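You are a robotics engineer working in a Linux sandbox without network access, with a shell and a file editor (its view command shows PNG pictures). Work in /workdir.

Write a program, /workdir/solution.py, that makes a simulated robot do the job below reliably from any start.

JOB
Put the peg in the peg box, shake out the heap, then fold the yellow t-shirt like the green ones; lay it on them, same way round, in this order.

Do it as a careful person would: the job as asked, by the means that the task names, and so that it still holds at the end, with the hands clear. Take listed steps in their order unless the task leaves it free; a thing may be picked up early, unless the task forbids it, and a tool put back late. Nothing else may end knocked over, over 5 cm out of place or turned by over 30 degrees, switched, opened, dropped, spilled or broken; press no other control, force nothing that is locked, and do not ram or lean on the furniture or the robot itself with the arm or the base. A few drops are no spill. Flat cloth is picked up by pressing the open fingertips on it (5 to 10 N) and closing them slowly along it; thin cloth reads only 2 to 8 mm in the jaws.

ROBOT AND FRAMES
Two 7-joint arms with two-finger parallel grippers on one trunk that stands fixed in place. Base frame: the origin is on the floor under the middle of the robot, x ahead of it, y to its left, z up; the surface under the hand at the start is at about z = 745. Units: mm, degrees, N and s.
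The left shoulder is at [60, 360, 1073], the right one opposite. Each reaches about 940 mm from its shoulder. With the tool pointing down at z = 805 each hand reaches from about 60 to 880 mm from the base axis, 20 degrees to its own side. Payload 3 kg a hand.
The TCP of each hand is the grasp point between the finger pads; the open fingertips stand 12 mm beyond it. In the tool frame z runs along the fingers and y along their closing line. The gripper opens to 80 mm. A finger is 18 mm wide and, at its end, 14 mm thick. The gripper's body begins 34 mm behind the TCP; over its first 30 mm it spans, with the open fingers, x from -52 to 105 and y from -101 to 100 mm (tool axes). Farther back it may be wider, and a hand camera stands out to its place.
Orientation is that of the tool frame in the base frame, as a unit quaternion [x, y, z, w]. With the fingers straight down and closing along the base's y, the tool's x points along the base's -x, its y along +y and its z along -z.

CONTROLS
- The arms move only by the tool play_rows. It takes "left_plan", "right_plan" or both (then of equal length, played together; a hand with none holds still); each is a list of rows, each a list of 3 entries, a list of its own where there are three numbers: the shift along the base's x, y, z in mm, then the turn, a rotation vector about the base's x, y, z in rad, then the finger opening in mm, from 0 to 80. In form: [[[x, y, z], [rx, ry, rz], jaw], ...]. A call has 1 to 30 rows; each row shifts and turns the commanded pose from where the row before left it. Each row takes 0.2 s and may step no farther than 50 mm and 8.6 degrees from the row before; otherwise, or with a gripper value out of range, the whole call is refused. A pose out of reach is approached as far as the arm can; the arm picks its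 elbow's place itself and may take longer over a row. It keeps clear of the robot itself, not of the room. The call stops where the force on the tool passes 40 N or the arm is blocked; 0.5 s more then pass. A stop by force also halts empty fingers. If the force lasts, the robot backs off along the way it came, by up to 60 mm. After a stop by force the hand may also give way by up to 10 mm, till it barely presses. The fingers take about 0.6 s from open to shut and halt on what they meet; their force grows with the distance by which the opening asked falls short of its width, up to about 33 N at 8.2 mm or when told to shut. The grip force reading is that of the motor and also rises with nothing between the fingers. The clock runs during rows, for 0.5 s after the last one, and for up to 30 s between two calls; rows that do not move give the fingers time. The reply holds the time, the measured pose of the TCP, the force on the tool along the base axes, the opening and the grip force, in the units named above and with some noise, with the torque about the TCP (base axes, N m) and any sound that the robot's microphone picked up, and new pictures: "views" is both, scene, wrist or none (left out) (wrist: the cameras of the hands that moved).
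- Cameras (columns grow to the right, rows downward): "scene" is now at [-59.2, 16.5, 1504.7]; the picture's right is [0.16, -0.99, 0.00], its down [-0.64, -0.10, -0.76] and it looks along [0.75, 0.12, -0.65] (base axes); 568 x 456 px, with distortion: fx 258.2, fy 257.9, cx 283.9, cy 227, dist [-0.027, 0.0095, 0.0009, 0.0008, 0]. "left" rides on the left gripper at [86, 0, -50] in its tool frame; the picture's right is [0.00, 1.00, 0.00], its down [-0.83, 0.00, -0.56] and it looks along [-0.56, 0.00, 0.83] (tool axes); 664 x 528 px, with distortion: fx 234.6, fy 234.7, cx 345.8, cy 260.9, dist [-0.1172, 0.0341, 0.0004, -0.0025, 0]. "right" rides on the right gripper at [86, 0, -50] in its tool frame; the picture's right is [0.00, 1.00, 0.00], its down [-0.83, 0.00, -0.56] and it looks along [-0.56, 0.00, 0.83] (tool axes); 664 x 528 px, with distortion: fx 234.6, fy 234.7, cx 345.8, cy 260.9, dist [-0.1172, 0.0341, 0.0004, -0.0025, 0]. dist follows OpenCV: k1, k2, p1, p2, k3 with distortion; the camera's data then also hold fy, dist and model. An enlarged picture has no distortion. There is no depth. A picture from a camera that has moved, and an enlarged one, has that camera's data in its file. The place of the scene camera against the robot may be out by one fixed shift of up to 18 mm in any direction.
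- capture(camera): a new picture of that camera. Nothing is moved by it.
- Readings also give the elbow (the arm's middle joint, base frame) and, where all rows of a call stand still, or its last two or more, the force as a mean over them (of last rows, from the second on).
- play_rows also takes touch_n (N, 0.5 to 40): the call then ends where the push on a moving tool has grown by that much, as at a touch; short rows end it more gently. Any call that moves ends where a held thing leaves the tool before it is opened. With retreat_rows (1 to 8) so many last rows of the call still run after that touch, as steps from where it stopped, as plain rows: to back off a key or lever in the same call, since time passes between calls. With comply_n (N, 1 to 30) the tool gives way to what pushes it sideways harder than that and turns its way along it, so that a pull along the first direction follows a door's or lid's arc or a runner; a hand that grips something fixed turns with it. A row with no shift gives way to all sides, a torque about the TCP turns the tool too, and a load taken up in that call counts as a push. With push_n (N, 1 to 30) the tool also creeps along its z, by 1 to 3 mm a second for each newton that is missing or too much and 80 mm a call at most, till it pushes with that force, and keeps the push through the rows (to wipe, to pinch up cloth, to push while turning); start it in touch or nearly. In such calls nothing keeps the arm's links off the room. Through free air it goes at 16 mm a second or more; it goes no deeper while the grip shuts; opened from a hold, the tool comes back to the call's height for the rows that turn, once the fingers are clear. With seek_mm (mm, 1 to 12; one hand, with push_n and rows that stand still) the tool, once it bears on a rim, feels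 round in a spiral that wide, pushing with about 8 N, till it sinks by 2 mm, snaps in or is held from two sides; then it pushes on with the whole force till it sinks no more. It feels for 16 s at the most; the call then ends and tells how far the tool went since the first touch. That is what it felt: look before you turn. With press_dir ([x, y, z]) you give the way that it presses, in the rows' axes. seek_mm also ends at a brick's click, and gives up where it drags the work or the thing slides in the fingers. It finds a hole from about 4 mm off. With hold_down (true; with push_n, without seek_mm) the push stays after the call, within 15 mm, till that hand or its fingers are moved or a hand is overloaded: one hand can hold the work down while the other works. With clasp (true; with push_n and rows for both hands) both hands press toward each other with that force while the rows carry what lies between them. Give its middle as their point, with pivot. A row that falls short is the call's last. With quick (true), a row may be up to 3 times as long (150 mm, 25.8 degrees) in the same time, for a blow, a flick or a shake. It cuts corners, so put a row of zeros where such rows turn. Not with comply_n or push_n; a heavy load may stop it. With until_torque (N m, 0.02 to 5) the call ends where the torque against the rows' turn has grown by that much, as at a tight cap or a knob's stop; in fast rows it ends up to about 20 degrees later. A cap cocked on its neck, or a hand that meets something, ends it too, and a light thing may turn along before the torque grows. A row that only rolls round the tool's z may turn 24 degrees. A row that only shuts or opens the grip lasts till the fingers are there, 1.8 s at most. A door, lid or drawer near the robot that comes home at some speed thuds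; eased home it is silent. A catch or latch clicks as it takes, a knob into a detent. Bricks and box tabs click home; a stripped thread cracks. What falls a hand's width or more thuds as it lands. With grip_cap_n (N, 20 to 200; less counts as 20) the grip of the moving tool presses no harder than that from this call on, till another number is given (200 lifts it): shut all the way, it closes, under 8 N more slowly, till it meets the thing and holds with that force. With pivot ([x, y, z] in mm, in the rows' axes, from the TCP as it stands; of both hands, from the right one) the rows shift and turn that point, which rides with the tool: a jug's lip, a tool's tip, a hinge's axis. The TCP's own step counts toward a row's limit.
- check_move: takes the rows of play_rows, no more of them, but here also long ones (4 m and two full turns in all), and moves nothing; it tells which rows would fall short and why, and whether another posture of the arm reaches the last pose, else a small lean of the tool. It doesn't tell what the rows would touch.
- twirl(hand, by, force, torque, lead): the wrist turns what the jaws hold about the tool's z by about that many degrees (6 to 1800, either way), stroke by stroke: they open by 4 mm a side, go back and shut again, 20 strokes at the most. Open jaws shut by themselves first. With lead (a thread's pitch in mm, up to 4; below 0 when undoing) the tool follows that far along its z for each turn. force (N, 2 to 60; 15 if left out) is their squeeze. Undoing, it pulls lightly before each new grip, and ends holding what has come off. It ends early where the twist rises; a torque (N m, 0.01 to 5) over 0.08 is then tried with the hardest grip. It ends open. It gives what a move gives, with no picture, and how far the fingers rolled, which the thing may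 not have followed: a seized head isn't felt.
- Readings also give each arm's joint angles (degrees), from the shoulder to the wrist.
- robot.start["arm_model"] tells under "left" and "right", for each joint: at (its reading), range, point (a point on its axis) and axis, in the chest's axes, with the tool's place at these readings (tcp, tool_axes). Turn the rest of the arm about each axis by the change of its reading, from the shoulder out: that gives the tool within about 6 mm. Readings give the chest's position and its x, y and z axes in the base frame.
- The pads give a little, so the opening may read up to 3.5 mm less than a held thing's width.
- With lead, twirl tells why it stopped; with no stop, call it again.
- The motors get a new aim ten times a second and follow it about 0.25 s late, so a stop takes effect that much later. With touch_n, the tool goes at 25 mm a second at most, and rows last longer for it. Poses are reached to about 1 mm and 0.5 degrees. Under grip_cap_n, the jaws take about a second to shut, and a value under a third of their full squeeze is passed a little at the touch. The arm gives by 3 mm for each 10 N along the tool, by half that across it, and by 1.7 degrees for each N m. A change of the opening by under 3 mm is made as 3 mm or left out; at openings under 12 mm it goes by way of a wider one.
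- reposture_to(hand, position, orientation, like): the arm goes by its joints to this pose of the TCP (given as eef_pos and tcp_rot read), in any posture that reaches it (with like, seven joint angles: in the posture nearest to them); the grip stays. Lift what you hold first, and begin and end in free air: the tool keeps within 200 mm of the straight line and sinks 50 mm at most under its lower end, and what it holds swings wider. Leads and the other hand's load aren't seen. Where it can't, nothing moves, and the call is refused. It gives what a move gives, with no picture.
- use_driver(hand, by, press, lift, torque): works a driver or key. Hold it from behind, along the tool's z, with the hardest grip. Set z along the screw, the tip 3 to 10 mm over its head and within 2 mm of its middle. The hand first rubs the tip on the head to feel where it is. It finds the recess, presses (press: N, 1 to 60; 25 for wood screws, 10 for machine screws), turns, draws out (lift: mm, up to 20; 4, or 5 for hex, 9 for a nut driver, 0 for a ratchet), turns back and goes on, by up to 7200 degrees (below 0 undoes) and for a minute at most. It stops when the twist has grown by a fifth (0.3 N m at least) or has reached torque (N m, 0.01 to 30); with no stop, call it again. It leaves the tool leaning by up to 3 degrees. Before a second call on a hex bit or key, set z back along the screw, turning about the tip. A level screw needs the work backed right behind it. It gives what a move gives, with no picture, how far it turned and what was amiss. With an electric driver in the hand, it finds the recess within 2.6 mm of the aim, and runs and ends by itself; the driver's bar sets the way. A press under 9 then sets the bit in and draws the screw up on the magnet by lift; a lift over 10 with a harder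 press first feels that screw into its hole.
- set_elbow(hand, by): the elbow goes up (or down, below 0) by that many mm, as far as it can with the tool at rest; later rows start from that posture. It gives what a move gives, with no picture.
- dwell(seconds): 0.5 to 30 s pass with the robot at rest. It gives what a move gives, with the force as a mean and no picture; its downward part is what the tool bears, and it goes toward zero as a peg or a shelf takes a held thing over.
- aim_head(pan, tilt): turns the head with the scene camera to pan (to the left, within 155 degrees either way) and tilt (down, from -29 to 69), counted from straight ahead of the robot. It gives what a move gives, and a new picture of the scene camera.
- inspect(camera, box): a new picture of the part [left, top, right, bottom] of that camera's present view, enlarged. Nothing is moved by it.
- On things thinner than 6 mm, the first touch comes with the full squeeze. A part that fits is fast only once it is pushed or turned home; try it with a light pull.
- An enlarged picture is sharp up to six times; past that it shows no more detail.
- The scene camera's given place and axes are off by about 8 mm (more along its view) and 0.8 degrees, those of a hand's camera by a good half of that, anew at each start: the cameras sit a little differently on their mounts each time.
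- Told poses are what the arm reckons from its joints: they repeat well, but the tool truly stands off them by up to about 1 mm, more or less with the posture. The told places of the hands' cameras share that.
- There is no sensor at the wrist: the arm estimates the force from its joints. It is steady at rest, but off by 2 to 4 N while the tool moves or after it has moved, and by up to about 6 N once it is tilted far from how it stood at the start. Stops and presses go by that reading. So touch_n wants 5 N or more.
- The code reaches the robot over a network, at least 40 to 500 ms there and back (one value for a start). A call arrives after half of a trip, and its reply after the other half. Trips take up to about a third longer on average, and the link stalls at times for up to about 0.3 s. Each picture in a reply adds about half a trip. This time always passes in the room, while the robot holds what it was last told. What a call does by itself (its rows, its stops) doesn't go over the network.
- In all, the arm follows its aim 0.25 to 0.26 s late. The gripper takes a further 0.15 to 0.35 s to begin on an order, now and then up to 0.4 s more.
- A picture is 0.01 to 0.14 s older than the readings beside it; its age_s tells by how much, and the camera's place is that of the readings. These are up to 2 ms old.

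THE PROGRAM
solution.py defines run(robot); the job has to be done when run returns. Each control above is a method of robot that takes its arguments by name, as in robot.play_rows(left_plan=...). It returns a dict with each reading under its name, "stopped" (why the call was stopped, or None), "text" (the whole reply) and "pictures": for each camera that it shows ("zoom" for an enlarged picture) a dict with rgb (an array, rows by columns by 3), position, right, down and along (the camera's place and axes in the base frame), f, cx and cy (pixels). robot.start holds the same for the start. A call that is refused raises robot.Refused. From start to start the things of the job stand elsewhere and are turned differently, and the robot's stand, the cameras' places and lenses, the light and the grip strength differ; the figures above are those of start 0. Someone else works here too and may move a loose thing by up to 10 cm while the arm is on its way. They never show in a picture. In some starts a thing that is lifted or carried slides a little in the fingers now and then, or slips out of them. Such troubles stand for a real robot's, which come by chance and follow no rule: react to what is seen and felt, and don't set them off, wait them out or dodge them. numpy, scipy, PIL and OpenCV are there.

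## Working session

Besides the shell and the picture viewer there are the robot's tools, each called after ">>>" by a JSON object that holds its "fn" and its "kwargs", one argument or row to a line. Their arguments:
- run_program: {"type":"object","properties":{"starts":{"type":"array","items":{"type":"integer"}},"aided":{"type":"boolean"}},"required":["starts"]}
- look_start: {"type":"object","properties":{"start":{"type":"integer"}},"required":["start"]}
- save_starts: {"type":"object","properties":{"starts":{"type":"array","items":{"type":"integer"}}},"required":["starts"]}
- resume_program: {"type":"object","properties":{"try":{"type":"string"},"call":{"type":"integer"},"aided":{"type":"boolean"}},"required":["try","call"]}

Start 0 reads:
t: 0.0
left_eef_pos: [616.2, 316.8, 1107.0]
left_tcp_rot: [0.001, 1.0, 0.0, -0.001]
left_wrist_force: [0.0, 0.0, 0.0]
left_moment: [0.0, 0.0, 0.0]
left_opening: 80.0
left_finger_force: 0.1
left_joint angles: [4.7, 0.3, -0.2, 112.7, 0.0, 67.0, 4.4]
left_elbow: [144.0, 353.0, 1388.7]
right_eef_pos: [501.0, -128.0, 1075.9]
right_tcp_rot: [0.0, 1.0, 0.0, 0.0]
right_wrist_force: [0.0, 0.0, 0.0]
right_moment: [0.0, 0.0, 0.0]
right_opening: 80.0
right_finger_force: 0.1
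right_joint angles: [21.8, -8.6, 5.8, 127.7, 1.0, 60.8, 27.0]
right_elbow: [88.0, -340.1, 1398.0]
chest position: [0.1, -0.2, 1073.0]
chest axes: [[1.0, 0.0, 0.0], [0.0, 1.0, 0.0], [0.0, 0.0, 1.0]]
head pan, tilt: [9.0, 40.7]
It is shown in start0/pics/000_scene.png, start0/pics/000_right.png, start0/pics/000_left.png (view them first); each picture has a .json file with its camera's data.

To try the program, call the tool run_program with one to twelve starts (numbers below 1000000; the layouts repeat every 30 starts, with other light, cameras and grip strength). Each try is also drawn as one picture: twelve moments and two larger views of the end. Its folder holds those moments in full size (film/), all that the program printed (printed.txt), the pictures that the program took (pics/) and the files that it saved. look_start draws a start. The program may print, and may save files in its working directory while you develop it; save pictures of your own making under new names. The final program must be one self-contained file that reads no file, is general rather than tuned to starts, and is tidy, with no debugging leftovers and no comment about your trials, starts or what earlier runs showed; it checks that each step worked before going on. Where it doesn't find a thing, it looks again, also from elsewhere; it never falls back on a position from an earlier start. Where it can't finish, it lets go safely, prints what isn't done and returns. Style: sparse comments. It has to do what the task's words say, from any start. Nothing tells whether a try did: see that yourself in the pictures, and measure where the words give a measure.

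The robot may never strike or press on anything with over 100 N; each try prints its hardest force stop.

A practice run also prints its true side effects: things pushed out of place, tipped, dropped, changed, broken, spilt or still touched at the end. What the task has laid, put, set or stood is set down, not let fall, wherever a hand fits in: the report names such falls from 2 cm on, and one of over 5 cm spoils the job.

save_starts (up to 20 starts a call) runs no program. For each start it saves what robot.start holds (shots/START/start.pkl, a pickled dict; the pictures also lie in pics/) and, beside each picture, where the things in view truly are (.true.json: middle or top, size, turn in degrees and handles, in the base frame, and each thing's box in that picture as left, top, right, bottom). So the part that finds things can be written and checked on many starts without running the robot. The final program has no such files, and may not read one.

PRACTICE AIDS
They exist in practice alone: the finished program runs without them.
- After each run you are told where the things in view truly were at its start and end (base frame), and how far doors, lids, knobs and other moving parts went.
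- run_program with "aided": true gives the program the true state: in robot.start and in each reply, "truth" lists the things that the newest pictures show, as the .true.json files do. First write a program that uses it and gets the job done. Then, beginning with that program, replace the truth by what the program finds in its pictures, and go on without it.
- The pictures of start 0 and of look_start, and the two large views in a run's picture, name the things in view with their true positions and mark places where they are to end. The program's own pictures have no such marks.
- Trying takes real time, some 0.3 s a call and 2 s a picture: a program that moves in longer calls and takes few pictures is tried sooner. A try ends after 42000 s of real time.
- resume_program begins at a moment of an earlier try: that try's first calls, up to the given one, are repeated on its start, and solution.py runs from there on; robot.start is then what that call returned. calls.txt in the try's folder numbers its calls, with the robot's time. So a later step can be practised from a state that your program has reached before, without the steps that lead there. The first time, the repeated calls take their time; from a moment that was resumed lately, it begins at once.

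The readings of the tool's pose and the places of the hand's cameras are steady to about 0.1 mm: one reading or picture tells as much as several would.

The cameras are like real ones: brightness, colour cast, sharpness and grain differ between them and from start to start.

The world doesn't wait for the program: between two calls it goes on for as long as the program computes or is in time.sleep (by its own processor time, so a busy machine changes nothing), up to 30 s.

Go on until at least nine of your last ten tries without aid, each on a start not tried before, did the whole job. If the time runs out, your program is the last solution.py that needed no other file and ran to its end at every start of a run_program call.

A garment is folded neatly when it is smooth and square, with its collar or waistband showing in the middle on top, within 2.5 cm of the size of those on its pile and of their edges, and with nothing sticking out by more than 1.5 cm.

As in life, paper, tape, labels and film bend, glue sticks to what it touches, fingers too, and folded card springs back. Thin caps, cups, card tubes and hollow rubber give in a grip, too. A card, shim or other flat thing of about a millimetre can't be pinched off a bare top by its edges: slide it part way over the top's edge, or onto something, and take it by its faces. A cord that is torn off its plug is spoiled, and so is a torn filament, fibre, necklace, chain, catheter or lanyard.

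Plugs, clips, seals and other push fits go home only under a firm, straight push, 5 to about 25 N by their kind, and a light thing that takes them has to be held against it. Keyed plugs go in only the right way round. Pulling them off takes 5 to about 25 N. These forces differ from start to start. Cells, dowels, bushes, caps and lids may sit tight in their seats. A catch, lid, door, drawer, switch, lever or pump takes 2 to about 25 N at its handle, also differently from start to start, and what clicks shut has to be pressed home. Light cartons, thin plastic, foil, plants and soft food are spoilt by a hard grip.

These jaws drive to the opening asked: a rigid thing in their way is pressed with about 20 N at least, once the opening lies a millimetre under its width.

```bash
cd /workdir; ls -laR . | head -50; cat start0/pics/*.json; nproc; free -g; python3 -c "import cv2, scipy, numpy; print(cv2.__version__, scipy.__version__, numpy.__version__)"; pip list 2>/dev/null | head -50
```

```text
.:
total 16
drwxr-xr-x  4 agent agent 4096 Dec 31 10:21 .
drwxr-xr-x 22 root  root  4096 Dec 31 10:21 ..
drwxr-xr-x  2 agent agent 4096 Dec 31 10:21 pics
drwxr-xr-x  3 agent agent 4096 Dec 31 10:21 start0

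./pics:
total 8
drwxr-xr-x 2 agent agent 4096 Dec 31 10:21 .
drwxr-xr-x 4 agent agent 4096 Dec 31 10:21 ..

./start0:
total 12
drwxr-xr-x 3 agent agent 4096 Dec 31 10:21 .
drwxr-xr-x 4 agent agent 4096 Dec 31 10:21 ..
drwxr-xr-x 2 agent agent 4096 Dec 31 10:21 pics

./start0/pics:
total 1224
drwxr-xr-x 2 agent agent   4096 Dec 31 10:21 .
drwxr-xr-x 3 agent agent   4096 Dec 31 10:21 ..
-rw-r--r-- 1 agent agent    272 Jan  1  1970 000_left.json
-rw-r--r-- 1 agent agent 407392 Jan  1  1970 000_left.png
-rw-r--r-- 1 agent agent    273 Jan  1  1970 000_right.json
-rw-r--r-- 1 agent agent 455571 Jan  1  1970 000_right.png
-rw-r--r-- 1 agent agent    272 Jan  1  1970 000_scene.json
-rw-r--r-- 1 agent agent 360528 Jan  1  1970 000_scene.png
{"position": [529.6, 316.7, 1158.1], "right": [0.0004, 1.0, 0.0008], "down": [0.8288, -0.0007, 0.5597], "along": [0.5596, 0.0006, -0.8288], "f": 234.6, "cx": 345.8, "cy": 260.9, "fy": 234.7, "dist": [-0.1172, 0.0341, 0.0004, -0.0025, 0], "model": "radial", "age_s": 0.033}{"position": [414.9, -127.2, 1126.6], "right": [-0.0008, 1.0, 0.0007], "down": [0.8279, 0.0001, 0.5609], "along": [0.5609, 0.0011, -0.8279], "f": 234.6, "cx": 345.8, "cy": 260.9, "fy": 234.7, "dist": [-0.1172, 0.0341, 0.0004, -0.0025, 0], "model": "radial", "age_s": 0.031}{"position": [-59.2, 16.5, 1504.7], "right": [0.1558, -0.9878, 0.0], "down": [-0.6441, -0.1016, -0.7582], "along": [0.7489, 0.1182, -0.6521], "f": 258.2, "cx": 283.9, "cy": 227.0, "fy": 257.9, "dist": [-0.027, 0.0095, 0.0009, 0.0008, 0], "model": "radial", "age_s": 0.042}2
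               total        used        free      shared  buff/cache   available
Mem:               3           0           3           0           0           3
Swap:              0           0           0
4.12.0 1.16.1 2.3.5
```

View /workdir/start0/pics/000_scene.png

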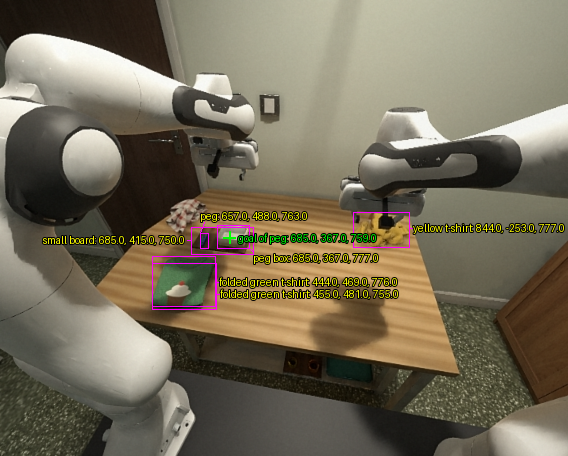

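View /workdir/start0/pics/000_right.png

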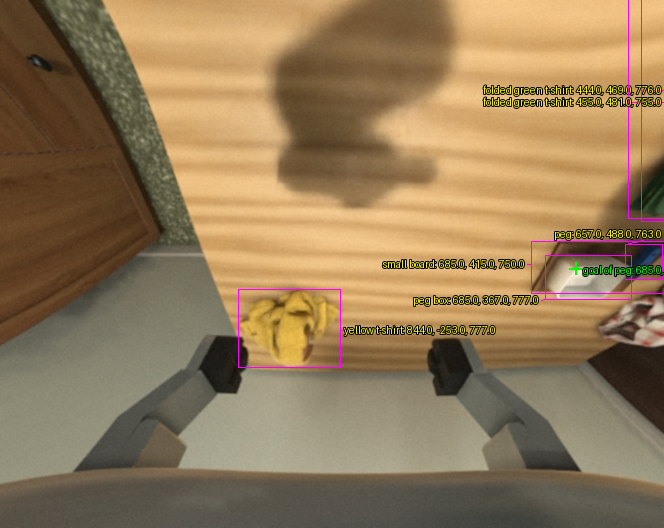

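View /workdir/start0/pics/000_left.png

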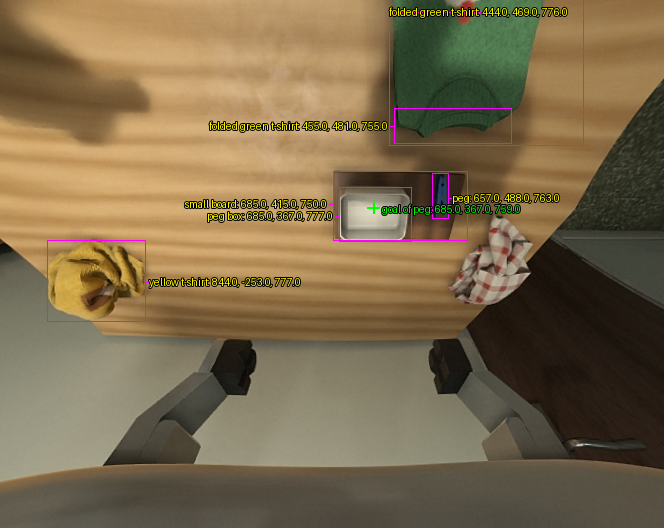

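>>> {"fn": "save_starts", "kwargs": {
  "starts": [0,1,2,3,4,5,6,7,8,9,10,11,12,13,14,15,16,17,18,19]
}}

```text
shots/0: start.pkl, pics/000_scene.true.json, pics/000_right.true.json, pics/000_left.true.json
shots/1: start.pkl, pics/000_scene.true.json, pics/000_right.true.json, pics/000_left.true.json
shots/2: start.pkl, pics/000_scene.true.json, pics/000_right.true.json, pics/000_left.true.json
shots/3: start.pkl, pics/000_scene.true.json, pics/000_right.true.json, pics/000_left.true.json
shots/4: start.pkl, pics/000_scene.true.json, pics/000_right.true.json, pics/000_left.true.json
shots/5: start.pkl, pics/000_scene.true.json, pics/000_right.true.json, pics/000_left.true.json
shots/6: start.pkl, pics/000_scene.true.json, pics/000_right.true.json, pics/000_left.true.json
shots/7: start.pkl, pics/000_scene.true.json, pics/000_right.true.json, pics/000_left.true.json
shots/8: start.pkl, pics/000_scene.true.json, pics/000_right.true.json, pics/000_left.true.json
shots/9: start.pkl, pics/000_scene.true.json, pics/000_right.true.json, pics/000_left.true.json
shots/10: start.pkl, pics/000_scene.true.json, pics/000_right.true.json, pics/000_left.true.json
shots/11: start.pkl, pics/000_scene.true.json, pics/000_right.true.json, pics/000_left.true.json
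shots/12: start.pkl, pics/000_scene.true.json, pics/000_right.true.json, pics/000_left.true.json
shots/13: start.pkl, pics/000_scene.true.json, pics/000_right.true.json, pics/000_left.true.json
shots/14: start.pkl, pics/000_scene.true.json, pics/000_right.true.json, pics/000_left.true.json
shots/15: start.pkl, pics/000_scene.true.json, pics/000_right.true.json, pics/000_left.true.json
shots/16: start.pkl, pics/000_scene.true.json, pics/000_right.true.json, pics/000_left.true.json
shots/17: start.pkl, pics/000_scene.true.json, pics/000_right.true.json, pics/000_left.true.json
shots/18: start.pkl, pics/000_scene.true.json, pics/000_right.true.json, pics/000_left.true.json
shots/19: start.pkl, pics/000_scene.true.json, pics/000_right.true.json, pics/000_left.true.json
```

>>> {"fn": "look_start", "kwargs": {
  "start": 1
}}

```text
t: 0.0
left_eef_pos: [623.5, 249.9, 1036.9]
left_tcp_rot: [-0.001, 1.0, 0.0, 0.0]
left_wrist_force: [0.0, 0.0, 0.0]
left_moment: [0.0, 0.0, 0.0]
left_opening: 80.1
left_finger_force: 0.1
left_joint angles: [6.8, 6.4, 4.3, 115.7, -0.6, 58.0, 11.5]
left_elbow: [174.9, 340.1, 1377.9]
right_eef_pos: [605.4, -185.4, 1098.1]
right_tcp_rot: [-0.001, 1.0, 0.0, 0.0]
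right_wrist_force: [0.0, 0.0, 0.0]
right_moment: [0.0, 0.0, 0.0]
right_opening: 80.1
right_finger_force: 0.1
right_joint angles: [13.2, 3.2, 4.6, 110.6, -0.3, 66.3, 17.9]
right_elbow: [154.9, -330.9, 1384.0]
chest position: [0.0, 0.1, 1073.1]
chest axes: [[1.0, 0.0004, 0.0], [-0.0004, 1.0, 0.0], [0.0, 0.0, 1.0]]
head pan, tilt: [1.0, 41.0]
pictures: runs/002_start1/pics/000_scene.png, runs/002_start1/pics/000_right.png, runs/002_start1/pics/000_left.png
```

>>> {"fn": "save_starts", "kwargs": {
  "starts": [20,21,22,23,24,25,26,27,28,29]
}}

```text
shots/20: start.pkl, pics/000_scene.true.json, pics/000_right.true.json, pics/000_left.true.json
shots/21: start.pkl, pics/000_scene.true.json, pics/000_right.true.json, pics/000_left.true.json
shots/22: start.pkl, pics/000_scene.true.json, pics/000_right.true.json, pics/000_left.true.json
shots/23: start.pkl, pics/000_scene.true.json, pics/000_right.true.json, pics/000_left.true.json
shots/24: start.pkl, pics/000_scene.true.json, pics/000_right.true.json, pics/000_left.true.json
shots/25: start.pkl, pics/000_scene.true.json, pics/000_right.true.json, pics/000_left.true.json
shots/26: start.pkl, pics/000_scene.true.json, pics/000_right.true.json, pics/000_left.true.json
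shots/27: start.pkl, pics/000_scene.true.json, pics/000_right.true.json, pics/000_left.true.json
shots/28: start.pkl, pics/000_scene.true.json, pics/000_right.true.json, pics/000_left.true.json
shots/29: start.pkl, pics/000_scene.true.json, pics/000_right.true.json, pics/000_left.true.json
```

```bash
cd /workdir; ls shots/0 shots/0/pics; cat shots/0/pics/000_scene.true.json; echo; cat shots/1/pics/000_scene.true.json; echo; python3 -c "
import pickle
d=pickle.load(open('shots/0/start.pkl','rb'))
for k,v in d.items():
    if k=='pictures':
        for c,p in v.items(): print(c,{a:(b if a!='rgb' else b.shape) for a,b in p.items()})
    else: print(k,v)
"
```

```text
shots/0:
pics
start.pkl

shots/0/pics:
000_left.json
000_left.png
000_left.true.json
000_right.json
000_right.png
000_right.true.json
000_scene.json
000_scene.png
000_scene.true.json
{"time_s": 0.0, "things": [{"name": "peg", "centre": [657.0, 488.0, 763.0], "size": [76.0, 21.0, 16.0], "yaw": 9.0, "tilt": 0, "foot_top_z": [755.0, 771.0], "box": [200, 233, 208, 248]}, {"name": "peg pot", "top": [685.0, 367.0, 759.0], "size": [109.0, 79.0], "yaw": -90.0}, {"name": "yellow t-shirt", "centre": [844.0, -253.0, 777.0], "corners": [[765.0, -172.0, 749.0], [851.0, -380.0, 753.0], [924.0, -327.0, 747.0], [809.0, -136.0, 748.0]], "top_z": 856.0, "own_corners": [[767.0, -232.0, 746.0], [839.0, -248.0, 746.0], [859.0, -363.0, 746.0], [817.0, -163.0, 746.0]], "lies_open": 0.2, "neck": [916.0, -302.0, 750.0], "box": [353, 212, 409, 247]}, {"name": "peg box", "centre": [685.0, 367.0, 777.0], "size": [115.0, 85.0, 45.0], "yaw": -90.0, "tilt": 0, "foot_top_z": [755.0, 800.0], "box": [217, 225, 249, 248]}, {"name": "small board", "centre": [685.0, 415.0, 750.0], "size": [230.0, 130.0, 10.0], "yaw": -90.0, "tilt": 0, "foot_top_z":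 [745.0, 755.0], "box": [191, 227, 253, 254]}, {"name": "folded green t-shirt", "centre": [444.0, 469.0, 776.0], "size": [189.0, 229.0, 21.0], "yaw": -80.0, "tilt": 0, "foot_top_z": [766.0, 787.0], "box": [152, 256, 215, 306]}, {"name": "folded green t-shirt", "centre": [455.0, 481.0, 755.0], "size": [189.0, 229.0, 21.0], "yaw": -82.0, "tilt": 0, "foot_top_z": [743.0, 767.0], "box": [152, 263, 216, 309]}]}
{"time_s": 0.0, "things": [{"name": "peg", "centre": [644.0, 435.0, 763.0], "size": [76.0, 21.0, 16.0], "yaw": 93.0, "tilt": 0, "foot_top_z": [755.0, 771.0], "box": [180, 245, 199, 252]}, {"name": "peg pot", "top": [685.0, 317.0, 759.0], "size": [109.0, 79.0], "yaw": -90.0}, {"name": "yellow t-shirt", "centre": [773.0, -251.0, 777.0], "corners": [[663.0, -229.0, 749.0], [851.0, -352.0, 753.0], [881.0, -267.0, 747.0], [679.0, -174.0, 748.0]], "top_z": 856.0, "own_corners": [[698.0, -276.0, 746.0], [766.0, -249.0, 746.0], [847.0, -333.0, 746.0], [700.0, -191.0, 746.0]], "lies_open": 0.2, "neck": [860.0, -250.0, 750.0], "box": [327, 211, 368, 250]}, {"name": "peg box", "centre": [685.0, 317.0, 777.0], "size": [115.0, 85.0, 45.0], "yaw": -90.0, "tilt": 0, "foot_top_z": [755.0, 800.0], "box": [203, 229, 234, 250]}, {"name": "small board", "centre": [685.0, 365.0, 750.0], "size": [230.0, 130.0, 10.0], "yaw": -90.0, "tilt": 0, "foot_top_z": [745.0, 755.0], "box": [179, 233, 238, 256]}, {"name": "folded green t-shirt", "centre": [448.0, 397.0, 776.0], "size": [189.0, 229.0, 21.0], "yaw": -97.0, "tilt": 0, "foot_top_z": [766.0, 787.0], "box": [145, 260, 215, 316]}, {"name": "folded green t-shirt", "centre": [458.0, 394.0, 755.0], "size": [189.0, 229.0, 21.0], "yaw": -100.0, "tilt": 0, "foot_top_z": [743.0, 767.0], "box": [151, 271, 216, 318]}]}
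stopped None
text t: 0.0
left_eef_pos: [616.2, 316.8, 1107.0]
left_tcp_rot: [0.001, 1.0, 0.0, -0.001]
left_wrist_force: [0.0, 0.0, 0.0]
left_moment: [0.0, 0.0, 0.0]
left_opening: 80.0
left_finger_force: 0.1
left_joint angles: [4.7, 0.3, -0.2, 112.7, 0.0, 67.0, 4.4]
left_elbow: [144.0, 353.0, 1388.7]
right_eef_pos: [501.0, -128.0, 1075.9]
right_tcp_rot: [0.0, 1.0, 0.0, 0.0]
right_wrist_force: [0.0, 0.0, 0.0]
right_moment: [0.0, 0.0, 0.0]
right_opening: 80.0
right_finger_force: 0.1
right_joint angles: [21.8, -8.6, 5.8, 127.7, 1.0, 60.8, 27.0]
right_elbow: [88.0, -340.1, 1398.0]
chest position: [0.1, -0.2, 1073.0]
chest axes: [[1.0, 0.0, 0.0], [0.0, 1.0, 0.0], [0.0, 0.0, 1.0]]
head pan, tilt: [9.0, 40.7]
t 0.0
left_eef_pos [616.2, 316.8, 1107.0]
left_tcp_rot [0.001, 1.0, 0.0, -0.001]
left_wrist_force [0.0, 0.0, 0.0]
left_moment [0.0, 0.0, 0.0]
left_opening 80.0
left_finger_force 0.1
left_joint angles [4.7, 0.3, -0.2, 112.7, 0.0, 67.0, 4.4]
left_elbow [144.0, 353.0, 1388.7]
right_eef_pos [501.0, -128.0, 1075.9]
right_tcp_rot [0.0, 1.0, 0.0, 0.0]
right_wrist_force [0.0, 0.0, 0.0]
right_moment [0.0, 0.0, 0.0]
right_opening 80.0
right_finger_force 0.1
right_joint angles [21.8, -8.6, 5.8, 127.7, 1.0, 60.8, 27.0]
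right_elbow [88.0, -340.1, 1398.0]
chest position [0.1, -0.2, 1073.0]
chest axes [[1.0, 0.0, 0.0], [0.0, 1.0, 0.0], [0.0, 0.0, 1.0]]
head pan, tilt [9.0, 40.7]
scene {'position': array([ -59.2,   16.5, 1504.7]), 'right': array([ 0.1558, -0.9878,  0.    ]), 'down': array([-0.6441, -0.1016, -0.7582]), 'along': array([ 0.7489,  0.1182, -0.6521]), 'f': 258.2, 'cx': 283.9, 'cy': 227.0, 'fy': 257.9, 'dist': array([-0.027 ,  0.0095,  0.0009,  0.0008,  0.    ]), 'model': 'radial', 'age_s': 0.042, 'rgb': (456, 568, 3)}
right {'position': array([ 414.9, -127.2, 1126.6]), 'right': array([-8.e-04,  1.e+00,  7.e-04]), 'down': array([8.279e-01, 1.000e-04, 5.609e-01]), 'along': array([ 0.5609,  0.0011, -0.8279]), 'f': 234.6, 'cx': 345.8, 'cy': 260.9, 'fy': 234.7, 'dist': array([-0.1172,  0.0341,  0.0004, -0.0025,  0.    ]), 'model': 'radial', 'age_s': 0.031, 'rgb': (528, 664, 3)}
left {'position': array([ 529.6,  316.7, 1158.1]), 'right': array([4.e-04, 1.e+00, 8.e-04]), 'down': array([ 8.288e-01, -7.000e-04,  5.597e-01]), 'along': array([ 5.596e-01,  6.000e-04, -8.288e-01]), 'f': 234.6, 'cx': 345.8, 'cy': 260.9, 'fy': 234.7, 'dist': array([-0.1172,  0.0341,  0.0004, -0.0025,  0.    ]), 'model': 'radial', 'age_s': 0.033, 'rgb': (528, 664, 3)}
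arm_model {'left': {'at': [4.66, 0.34, -0.19, 112.7, -0.03, 67.03, 4.41], 'range': [[-164.0, 164.0], [-99.0, 99.0], [-164.0, 164.0], [6.0, 174.0], [-164.0, 164.0], [-33.0, 179.0], [-209.0, 119.0]], 'point': [[60.0, 360.0, 0.0], [60.0, 360.0, 0.0], [61.9, 359.8, 316.0], [144.1, 353.4, 315.5], [528.6, 323.4, 241.2], [528.6, 323.4, 241.2], [616.2, 316.6, 134.1]], 'axis': [[0.0, 0.0, -1.0], [0.0812, 0.9967, 0.0], [-0.0059, 0.0005, -1.0], [0.0779, 0.997, 0.0], [-0.9175, 0.0717, 0.3913], [0.0781, 0.9969, 0.0005], [0.0012, -0.0006, 1.0]], 'slides': [False, False, False, False, False, False, False], 'tcp': [616.1, 316.7, 34.1], 'tool_axes': [[-1.0, 0.0012, 0.0012], [0.0012, 1.0, 0.0006], [-0.0012, 0.0006, -1.0]]}, 'right': {'at': [21.76, -8.6, 5.78, 127.73, 1.0, 60.82, 26.98], 'range': [[-164.0, 164.0], [-99.0, 99.0], [-164.0, 164.0], [6.0, 174.0], [-164.0, 164.0], [-33.0, 179.0], [-209.0, 119.0]], 'point': [[60.0, -360.0, 0.0], [60.0, -360.0, 0.0], [16.1, -377.5, 312.4], [88.4, -339.7, 324.7], [422.4, -168.0, 209.7], [422.4, -168.0, 209.7], [500.8, -128.0, 102.7]], 'axis': [[0.0, 0.0, 1.0], [-0.3708, 0.9287, 0.0], [-0.139, -0.0555, 0.9887], [-0.4613, 0.8871, -0.0151], [0.7781, 0.3964, -0.4873], [-0.4538, 0.8911, 0.0002], [0.0003, 0.0003, -1.0]], 'slides': [False, False, False, False, False, False, False], 'tcp': [500.8, -128.0, 2.7], 'tool_axes': [[-1.0, -0.0001, -0.0003], [-0.0002, 1.0, 0.0003], [0.0003, 0.0003, -1.0]]}}
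```

```bash
cd /workdir; mkdir -p dev out; python3 - <<'E'
import json,pickle,numpy as np
from PIL import Image
for s in range(30):
    T={}
    for c in ['scene','left','right']:
        for t in json.load(open(f'shots/{s}/pics/000_{c}.true.json'))['things']:
            T[(t['name'],str(t.get('centre',t.get('top'))))]=t
    print(s, ' | '.join(f"{t['name'][:12]} {[int(v) for v in t.get('centre',t.get('top'))]} {[int(v) for v in t.get('size',[])] if 'green' in t['name'] else ''} {t.get('yaw',t.get('top_z'))} {t.get('lies_open','')}" for t in T.values() if t['name'] not in('peg pot','small board')))
ims=[pickle.load(open(f'shots/{s}/start.pkl','rb'))['pictures']['scene']['rgb'] for s in range(30)]
for k in range(3):
    a=[im[130:400,50:520] for im in ims[k*12:k*12+12]]
    while len(a)<12:a.append(a[0]*0)
    Image.fromarray(np.vstack([np.hstack(a[i*3:i*3+3]) for i in range(4)])).save(f'out/sc{k}.png')
E
```

```text
0 peg [657, 488, 763]  9.0  | yellow t-shi [844, -253, 777]  856.0 0.2 | peg box [685, 367, 777]  -90.0  | folded green [444, 469, 776] [189, 229, 21] -80.0  | folded green [455, 481, 755] [189, 229, 21] -82.0 
1 peg [644, 435, 763]  93.0  | yellow t-shi [773, -251, 777]  856.0 0.2 | peg box [685, 317, 777]  -90.0  | folded green [448, 397, 776] [189, 229, 21] -97.0  | folded green [458, 394, 755] [189, 229, 21] -100.0 
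2 peg [652, 407, 763]  66.0  | yellow t-shi [779, -361, 777]  856.0 0.21 | peg box [635, 267, 777]  -90.0 
3 peg [659, 342, 763]  -34.0  | yellow t-shi [810, -370, 777]  856.0 0.21 | peg box [685, 217, 777]  -90.0  | folded green [436, 304, 776] [189, 229, 21] -97.0  | folded green [446, 300, 755] [189, 229, 21] -100.0 
4 peg [615, 491, 763]  -174.0  | yellow t-shi [798, -275, 777]  856.0 0.2 | folded green [389, 461, 776] [189, 229, 21] -88.0  | folded green [399, 466, 755] [189, 229, 21] -91.0  | peg box [684, 405, 777]  -18.0 
5 peg [684, 222, 763]  166.0  | yellow t-shi [802, -498, 777]  856.0 0.21 | peg box [685, 117, 777]  -90.0  | folded green [442, 209, 776] [189, 229, 21] -86.0  | folded green [454, 216, 755] [189, 229, 21] -88.0  | red-checked  [820, 386, 771]  816.0 0.16
6 peg [653, 376, 763]  -104.0  | yellow t-shi [781, -380, 777]  856.0 0.2 | peg box [708, 239, 777]  -14.0  | folded green [447, 336, 776] [189, 229, 21] -84.0  | folded green [459, 345, 755] [189, 229, 21] -86.0 
7 peg [600, 425, 763]  110.0  | yellow t-shi [771, -351, 777]  856.0 0.21 | peg box [680, 298, 777]  171.0  | folded green [370, 338, 776] [189, 229, 21] -90.0 
8 peg [639, 434, 763]  -10.0  | yellow t-shi [746, -299, 777]  856.0 0.21 | peg box [649, 317, 777]  -85.0  | folded green [394, 381, 776] [189, 229, 21] -82.0  | folded green [406, 391, 755] [189, 229, 21] -84.0  | red-checked  [770, 586, 771]  816.0 0.16
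9 peg [650, 216, 763]  91.0  | yellow t-shi [673, -548, 777]  856.0 0.21 | folded green [407, 143, 776] [189, 229, 21] -92.0  | folded green [417, 144, 755] [189, 229, 21] -95.0  | peg box [635, 67, 777]  -90.0 
10 peg [632, 413, 763]  -156.0  | yellow t-shi [723, -326, 777]  856.0 0.21 | peg box [667, 315, 777]  84.0  | folded green [412, 355, 776] [189, 229, 21] -82.0  | folded green [423, 365, 755] [189, 229, 21] -85.0  | red-checked  [770, 536, 771]  816.0 0.16
11 peg [642, 427, 763]  -3.0  | yellow t-shi [806, -335, 777]  856.0 0.2 | peg box [635, 267, 777]  -90.0  | folded green [389, 362, 776] [189, 229, 21] -86.0  | folded green [401, 368, 755] [189, 229, 21] -89.0  | red-checked  [770, 536, 771]  816.0 0.16
12 peg [646, 445, 763]  -68.0  | yellow t-shi [729, -288, 777]  856.0 0.21 | peg box [635, 317, 777]  -90.0  | folded green [407, 408, 776] [189, 229, 21] -93.0  | folded green [417, 408, 755] [189, 229, 21] -95.0 
13 peg [575, 392, 763]  -81.0  | yellow t-shi [775, -358, 777]  856.0 0.2 | peg box [699, 312, 777]  -164.0  | folded green [391, 348, 776] [189, 229, 21] -94.0  | folded green [401, 348, 755] [189, 229, 21] -96.0 
14 peg [597, 519, 763]  123.0  | yellow t-shi [765, -211, 777]  856.0 0.21 | folded green [393, 455, 776] [189, 229, 21] -88.0  | folded green [403, 460, 755] [189, 229, 21] -90.0  | peg box [631, 367, 777]  -90.0 
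15 peg [679, 448, 763]  109.0  | yellow t-shi [799, -305, 777]  856.0 0.2 | peg box [679, 318, 777]  -94.0  | folded green [444, 441, 776] [189, 229, 21] -93.0  | folded green [454, 440, 755] [189, 229, 21] -96.0 
16 peg [635, 385, 763]  -15.0  | yellow t-shi [713, -329, 777]  856.0 0.21 | peg box [635, 267, 777]  -90.0  | folded green [407, 366, 776] [189, 229, 21] -94.0  | folded green [417, 365, 755] [189, 229, 21] -97.0 
17 peg [575, 454, 759]  96.0  | yellow t-shi [727, -317, 777]  856.0 0.21 | folded green [396, 361, 776] [189, 229, 21] -89.0  | peg box [655, 288, 777]  -99.0  | folded green [406, 364, 755] [189, 229, 21] -92.0 
18 peg [622, 431, 763]  41.0  | yellow t-shi [786, -316, 777]  856.0 0.2 | peg box [635, 317, 777]  -90.0  | folded green [401, 395, 776] [189, 229, 21] -84.0  | folded green [413, 403, 755] [189, 229, 21] -87.0 
19 peg [604, 399, 763]  136.0  | yellow t-shi [787, -370, 777]  856.0 0.2 | peg box [635, 267, 777]  -90.0  | folded green [398, 384, 776] [189, 229, 21] -93.0  | folded green [408, 385, 755] [189, 229, 21] -95.0 
20 peg [641, 203, 763]  26.0  | yellow t-shi [771, -561, 777]  856.0 0.21 | folded green [405, 186, 776] [189, 229, 21] -85.0  | folded green [417, 193, 755] [189, 229, 21] -88.0  | peg box [644, 68, 777]  -93.0 
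21 peg [624, 448, 753]  176.0  | yellow t-shi [687, -355, 777]  856.0 0.2 | peg box [635, 267, 777]  -90.0  | folded green [397, 348, 776] [189, 229, 21] -86.0  | folded green [409, 354, 755] [189, 229, 21] -89.0 
22 peg [589, 440, 760]  -103.0  | yellow t-shi [692, -325, 777]  856.0 0.21 | folded green [397, 352, 776] [189, 229, 21] -82.0  | peg box [678, 298, 777]  80.0  | folded green [408, 362, 755] [189, 229, 21] -85.0 
23 peg [639, 327, 763]  60.0  | yellow t-shi [783, -383, 777]  856.0 0.2 | peg box [749, 287, 777]  -15.0  | folded green [443, 293, 776] [189, 229, 21] -85.0  | folded green [455, 301, 755] [189, 229, 21] -87.0  | red-checked  [820, 486, 771]  816.0 0.16
24 peg [585, 290, 763]  103.0  | yellow t-shi [774, -469, 777]  856.0 0.21 | peg box [635, 167, 777]  -90.0  | folded green [377, 277, 776] [189, 229, 21] -89.0  | folded green [387, 281, 755] [189, 229, 21] -92.0  | red-checked  [770, 436, 771]  816.0 0.16
25 peg [662, 220, 763]  -169.0  | yellow t-shi [797, -488, 777]  856.0 0.21 | folded green [455, 183, 776] [189, 229, 21] -92.0  | folded green [465, 184, 755] [189, 229, 21] -95.0  | peg box [685, 117, 777]  -90.0 
26 peg [703, 455, 759]  129.0  | yellow t-shi [814, -335, 777]  856.0 0.2 | folded green [497, 334, 776] [189, 229, 21] -94.0  | folded green [507, 333, 755] [189, 229, 21] -96.0  | peg box [753, 268, 777]  -89.0 
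27 peg [696, 324, 763]  -65.0  | yellow t-shi [830, -441, 777]  856.0 0.21 | peg box [751, 168, 777]  -87.0  | folded green [509, 277, 776] [189, 229, 21] -86.0  | folded green [521, 284, 755] [189, 229, 21] -88.0 
28 peg [593, 356, 759]  93.0  | yellow t-shi [807, -449, 777]  856.0 0.2 | peg box [635, 167, 777]  -90.0  | folded green [398, 294, 776] [189, 229, 21] -103.0  | red-checked  [770, 436, 771]  816.0 0.16 | folded green [408, 293, 755] [189, 229, 21] -106.0 
29 peg [603, 392, 760]  109.0  | yellow t-shi [721, -379, 777]  856.0 0.2 | peg box [713, 327, 776]  119.0  | folded green [401, 297, 776] [189, 229, 21] -77.0  | red-checked  [770, 486, 771]  816.0 0.16 | folded green [411, 310, 755] [189, 229, 21] -79.0 
```

View /workdir/out/sc0.png

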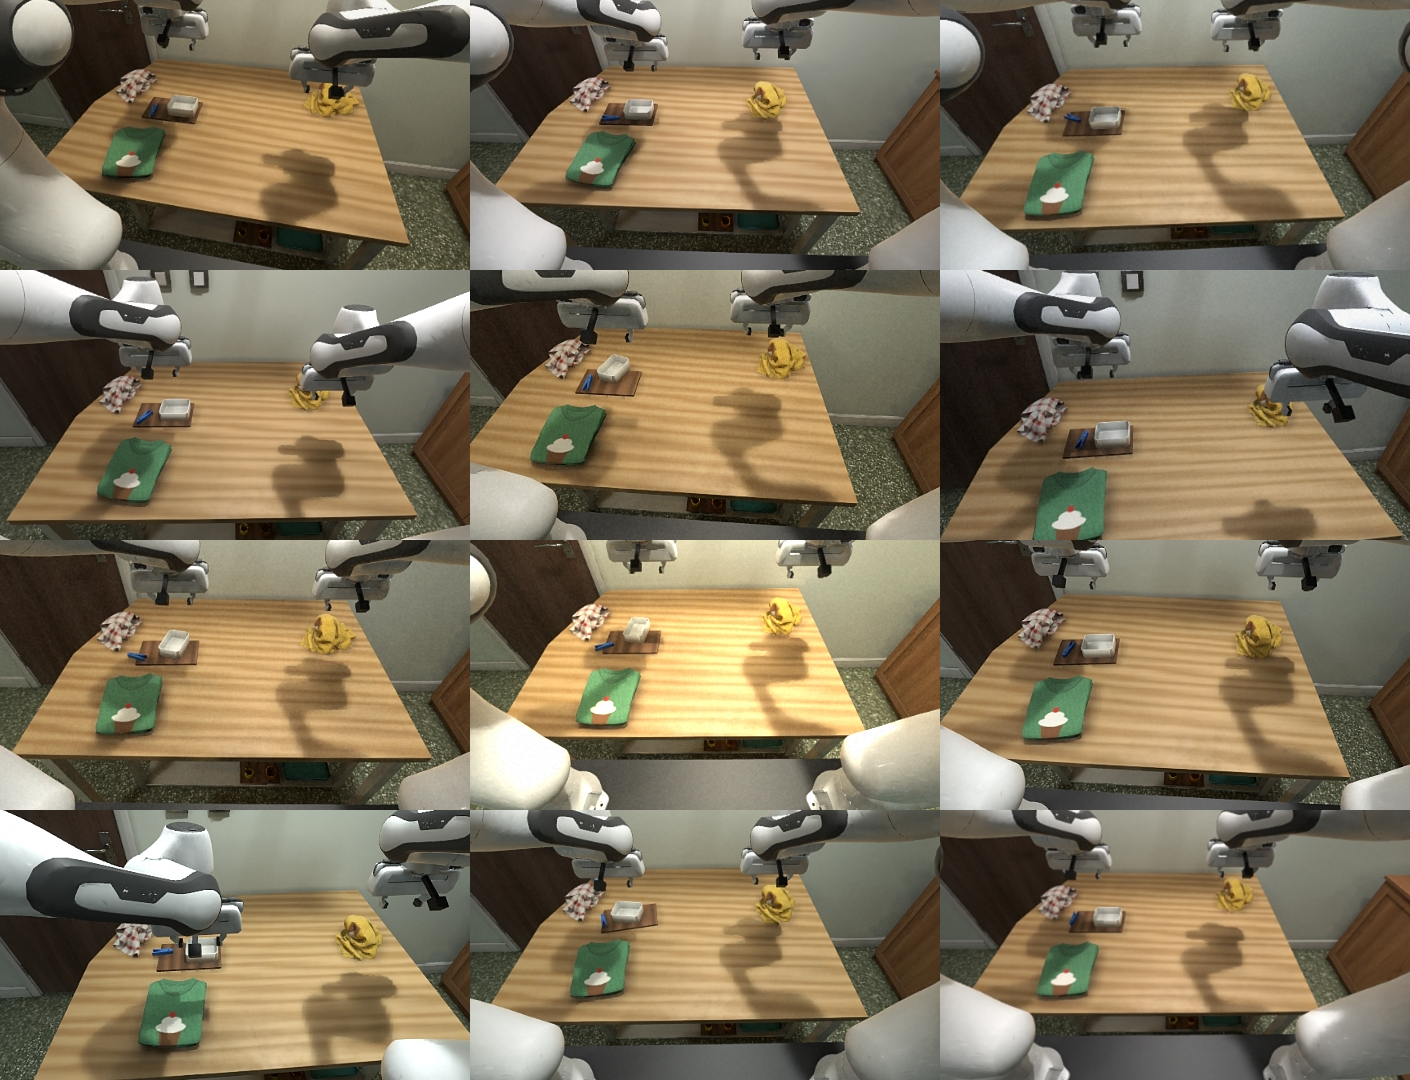

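```bash
cd /workdir; cat > dev/base.py <<'E'
import math
import numpy as np
import cv2
from scipy import ndimage as ndi
from scipy.spatial.transform import Rotation as Rot

HANDS = ("left", "right")
DOWN = Rot.from_quat([0, 1, 0, 0])


def tool(yaw=0.0, lean=0.0, toward=0.0):
    """Fingers down, turned by yaw about z, their tips leaned toward a compass direction."""
    a = math.radians(toward)
    axis = np.array([math.sin(a), -math.cos(a), 0.0])
    return Rot.from_rotvec(axis * math.radians(lean)) * Rot.from_euler("z", yaw, degrees=True) * DOWN


class Bot:
    def __init__(self, robot):
        self.r = robot
        self.last = robot.start
        self.jaw = {h: 80.0 if robot.start[h + "_opening"] > 70 else (0.0 if robot.start[h + "_finger_force"] > 5 else robot.start[h + "_opening"]) for h in HANDS}
        self.p, self.q = {}, {}
        self.sync()

    def sync(self, hands=HANDS):
        for h in hands:
            self.p[h] = np.array(self.last[h + "_eef_pos"], float)
            self.q[h] = Rot.from_quat(self.last[h + "_tcp_rot"])

    def path(self, ways, step=45.0, turn=8.0, hold=0, **kw):
        """ways: hand -> list of (position, rotation, jaw); None keeps the value."""
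        self.sync(ways)
        plans = {h: [] for h in ways}
        cur = {h: (self.p[h], self.q[h]) for h in ways}
        for i in range(len(next(iter(ways.values())))):
            seg, n = {}, 1
            for h, w in ways.items():
                p, q, j = w[i]
                p = cur[h][0] if p is None else np.array(p, float)
                q = cur[h][1] if q is None else q
                if j is not None:
                    self.jaw[h] = float(j)
                seg[h] = (p - cur[h][0], (q * cur[h][1].inv()).as_rotvec())
                n = max(n, math.ceil(np.linalg.norm(seg[h][0]) / step), math.ceil(math.degrees(np.linalg.norm(seg[h][1])) / turn))
                cur[h] = (p, q)
            for h, (d, w) in seg.items():
                plans[h] += [[(d / n).tolist(), (w / n).tolist(), self.jaw[h]]] * n
        for h in ways:
            plans[h] += [[[0, 0, 0], [0, 0, 0], self.jaw[h]]] * hold
        return self.rows(plans, **kw)

    def rows(self, plans, **kw):
        n = len(next(iter(plans.values())))
        for i in range(0, n, 30):
            self.last = self.r.play_rows(**{h + "_plan": p[i:i + 30] for h, p in plans.items()}, **kw)
            if self.last["stopped"]:
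                break
        self.sync()
        return self.last

    def go(self, h, p=None, q=None, jaw=None, **kw):
        return self.path({h: [(p, q, jaw)]}, **kw)

    def pic(self, cam):
        self.shot = self.r.capture(camera=cam)
        return self.shot["pictures"][cam]


def project(pic, pts):
    d = np.asarray(pts, float) - pic["position"]
    z = np.maximum(d @ pic["along"], 1e-3)
    x, y = d @ pic["right"] / z, d @ pic["down"] / z
    k1, k2, p1, p2, k3 = pic.get("dist", np.zeros(5))
    r2 = x * x + y * y
    s = 1 + r2 * (k1 + r2 * (k2 + r2 * k3))
    u = x * s + 2 * p1 * x * y + p2 * (r2 + 2 * x * x)
    v = y * s + p1 * (r2 + 2 * y * y) + 2 * p2 * x * y
    return np.stack([pic["cx"] + pic["f"] * u, pic["cy"] + pic.get("fy", pic["f"]) * v], -1)


def truth(rep, name):
    return [t for t in rep.get("truth", []) if t["name"] == name]
E
cat > dev/e1.py <<'E'
def run(robot):
    import time
    b = Bot(robot)
    print(robot.start["truth"])
    heap = truth(robot.start, "yellow t-shirt")[0]
    pile = truth(robot.start, "folded green t-shirt")[0]
    c = np.array(heap["centre"]); g = np.array(pile["centre"])
    t0=time.time()
    r = b.path({"right": [([c[0]-60, c[1], 960], tool(), None)], "left": [([g[0]-30, g[1], 930], tool(0,20,180), None)]}, views="both")
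    print(r["text"], time.time()-t0)
    print([k for k in r])
    r = b.path({"left": [([g[0]-120, g[1], 850], tool(), None)]}, views="wrist")
    r = b.path({"left": [([g[0], g[1]-130, 830], tool(80), None)]}, views="wrist")
    r = b.path({"left": [([400, 550, 1100], tool(), None)]})
    r = b.go("right", [c[0], c[1], 900], views="both")
    print(r["text"], time.time()-t0)
    r = b.go("right", [c[0], c[1], 790], step=20, views="both")
    print(r["text"], time.time()-t0)
    r = b.go("right", jaw=0, views="both")
    print(r["text"], time.time()-t0)
    r = b.go("right", [c[0]-100, c[1], 1200], views="both")
    print(r["text"], time.time()-t0)
    r = b.go("right", [600, -100, 1450], views="both")
    print(r["text"], time.time()-t0)
    r = robot.aim_head(pan=0, tilt=30)
    print(r["text"], time.time()-t0)
    r = robot.inspect(camera="scene", box=[200,100,450,400])
    print(r["text"], time.time()-t0)
    print({k:(v if k!='rgb' else v.shape) for k,v in r["pictures"]["zoom"].items()})
E
cat dev/base.py dev/e1.py > solution.py
```

```text
(no output)
```

>>> {"fn": "run_program", "kwargs": {
  "starts": [1],
  "aided": true
}}

```text
start 1: the program ran to its end; ended at 25 s after 11 calls; force stops 0; side effects: tee is still touched; picture: runs/004_start1/film.png
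truly, at the start (base frame, mm): peg middle [644.0, 435.0, 763.0], turned 93.0 degrees; peg pot top [685.0, 317.0, 759.0], turned -90.0 degrees; yellow t-shirt middle [773.0, -251.0, 777.0], its own corners (two of the hem, then the upper outer ends) [[698.0, -276.0, 746.0], [766.0, -249.0, 746.0], [847.0, -333.0, 746.0], [700.0, -191.0, 746.0]], the middle of its top edge [860.0, -250.0, 750.0], 20% lying open; peg box middle [685.0, 317.0, 777.0], turned -90.0 degrees; small board middle [685.0, 365.0, 750.0], turned -90.0 degrees; folded green t-shirt middle [448.0, 397.0, 776.0], turned -97.0 degrees; folded green t-shirt middle [458.0, 394.0, 755.0], turned -100.0 degrees
truly, at the end (base frame, mm): peg middle [644.0, 435.0, 763.0], turned 93.0 degrees; peg pot top [685.0, 317.0, 759.0], turned -90.0 degrees; yellow t-shirt middle [622.0, -153.0, 1316.0], its own corners (two of the hem, then the upper outer ends) [[571.0, -209.0, 1248.0], [612.0, -153.0, 1324.0], [701.0, -190.0, 1255.0], [559.0, -145.0, 1147.0]], the middle of its top edge [705.0, -145.0, 1282.0], 12% lying open; folded green t-shirt middle [448.0, 397.0, 776.0], turned -97.0 degrees; folded green t-shirt middle [458.0, 394.0, 755.0], turned -100.0 degrees
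3.2, -252.3, 1200.1]
right_tcp_rot: [0.002, 1.0, 0.002, -0.001]
right_wrist_force: [0.7, -1.1, -0.6]
right_moment: [0.11, 0.08, 0.05]
right_opening: 12.7
right_finger_force: 30.1
right_joint angles: [8.3, 11.5, 1.9, 84.6, -0.2, 83.9, 10.4]
right_elbow: [202.0, -337.2, 1365.9]
right joints allow a turn about the tool's z of: [110.0, -220.0]
chest position: [0.2, -0.0, 1073.1]
chest axes: [[1.0, 0.0, -0.0002], [0.0, 1.0, 0.0001], [0.0002, -0.0001, 1.0]]
head pan, tilt: [1.0, 41.0] 281.70121788978577
t: 22.8
left_eef_pos: [399.8, 550.1, 1099.9]
left_tcp_rot: [-0.001, 1.0, -0.002, -0.001]
left_wrist_force: [-0.2, 0.5, 1.4]
left_moment: [-0.01, 0.07, -0.05]
left_opening: 80.1
left_finger_force: 0.0
left_joint angles: [-78.8, -40.6, 42.2, 141.9, 27.4, 72.7, -53.0]
left_elbow: [83.1, 193.1, 1352.9]
right_eef_pos: [623.4, -148.1, 1370.0]
right_tcp_rot: [0.002, 1.0, 0.002, 0.0]
right_wrist_force: [0.5, -1.6, 1.2]
right_moment: [0.23, -0.07, -0.13]
right_opening: 12.7
right_finger_force: 29.3
right_joint angles: [18.7, 30.4, 4.6, 27.8, -2.5, 121.8, 21.6]
right_elbow: [277.0, -280.0, 1304.1]
right hand out of reach, approached as far as the arm can: row 5 (row 5: the arm is stretched; short by 11.0 mm and 0.0 degrees)
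right joints allow a turn about the tool's z of: [100.0, -230.0]
chest position: [0.0, 0.2, 1073.1]
chest axes: [[1.0, 0.0001, 0.0], [-0.0001, 1.0, -0.0001], [0.0, 0.0001, 1.0]]
head pan, tilt: [1.0, 41.0] 358.62057638168335
t: 24.2
left_eef_pos: [399.9, 549.9, 1100.0]
left_tcp_rot: [-0.001, 1.0, -0.002, -0.001]
left_wrist_force: [-0.2, 0.4, 1.5]
left_moment: [0.01, 0.07, -0.06]
left_opening: 80.1
left_finger_force: 0.1
left_joint angles: [-78.8, -40.6, 42.2, 141.9, 27.4, 72.8, -53.0]
left_elbow: [83.1, 193.1, 1352.9]
right_eef_pos: [623.6, -148.4, 1369.6]
right_tcp_rot: [0.002, 1.0, 0.002, 0.0]
right_wrist_force: [0.5, -1.7, 0.5]
right_moment: [0.29, -0.07, -0.09]
right_opening: 12.7
right_finger_force: 30.0
right_joint angles: [18.7, 30.4, 4.6, 27.9, -2.5, 121.7, 21.6]
right_elbow: [276.1, -280.2, 1304.0]
chest position: [0.0, 0.1, 1073.1]
chest axes: [[1.0, 0.0, 0.0], [0.0, 1.0, 0.0], [0.0, 0.0, 1.0]]
head pan, tilt: [0.0, 29.9] 428.03933334350586
1.49 times; it has an f, cx and cy of its own 439.3225429058075
{'position': array([ -48.8,   -0. , 1525.5]), 'right': array([ 0., -1.,  0.]), 'down': array([-0.4988,  0.    , -0.8667]), 'along': array([ 0.8667,  0.    , -0.4988]), 'f': 350.9, 'cx': 221.9, 'cy': 192.0, 'age_s': 0.028, 'rgb': (453, 568, 3)}
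```

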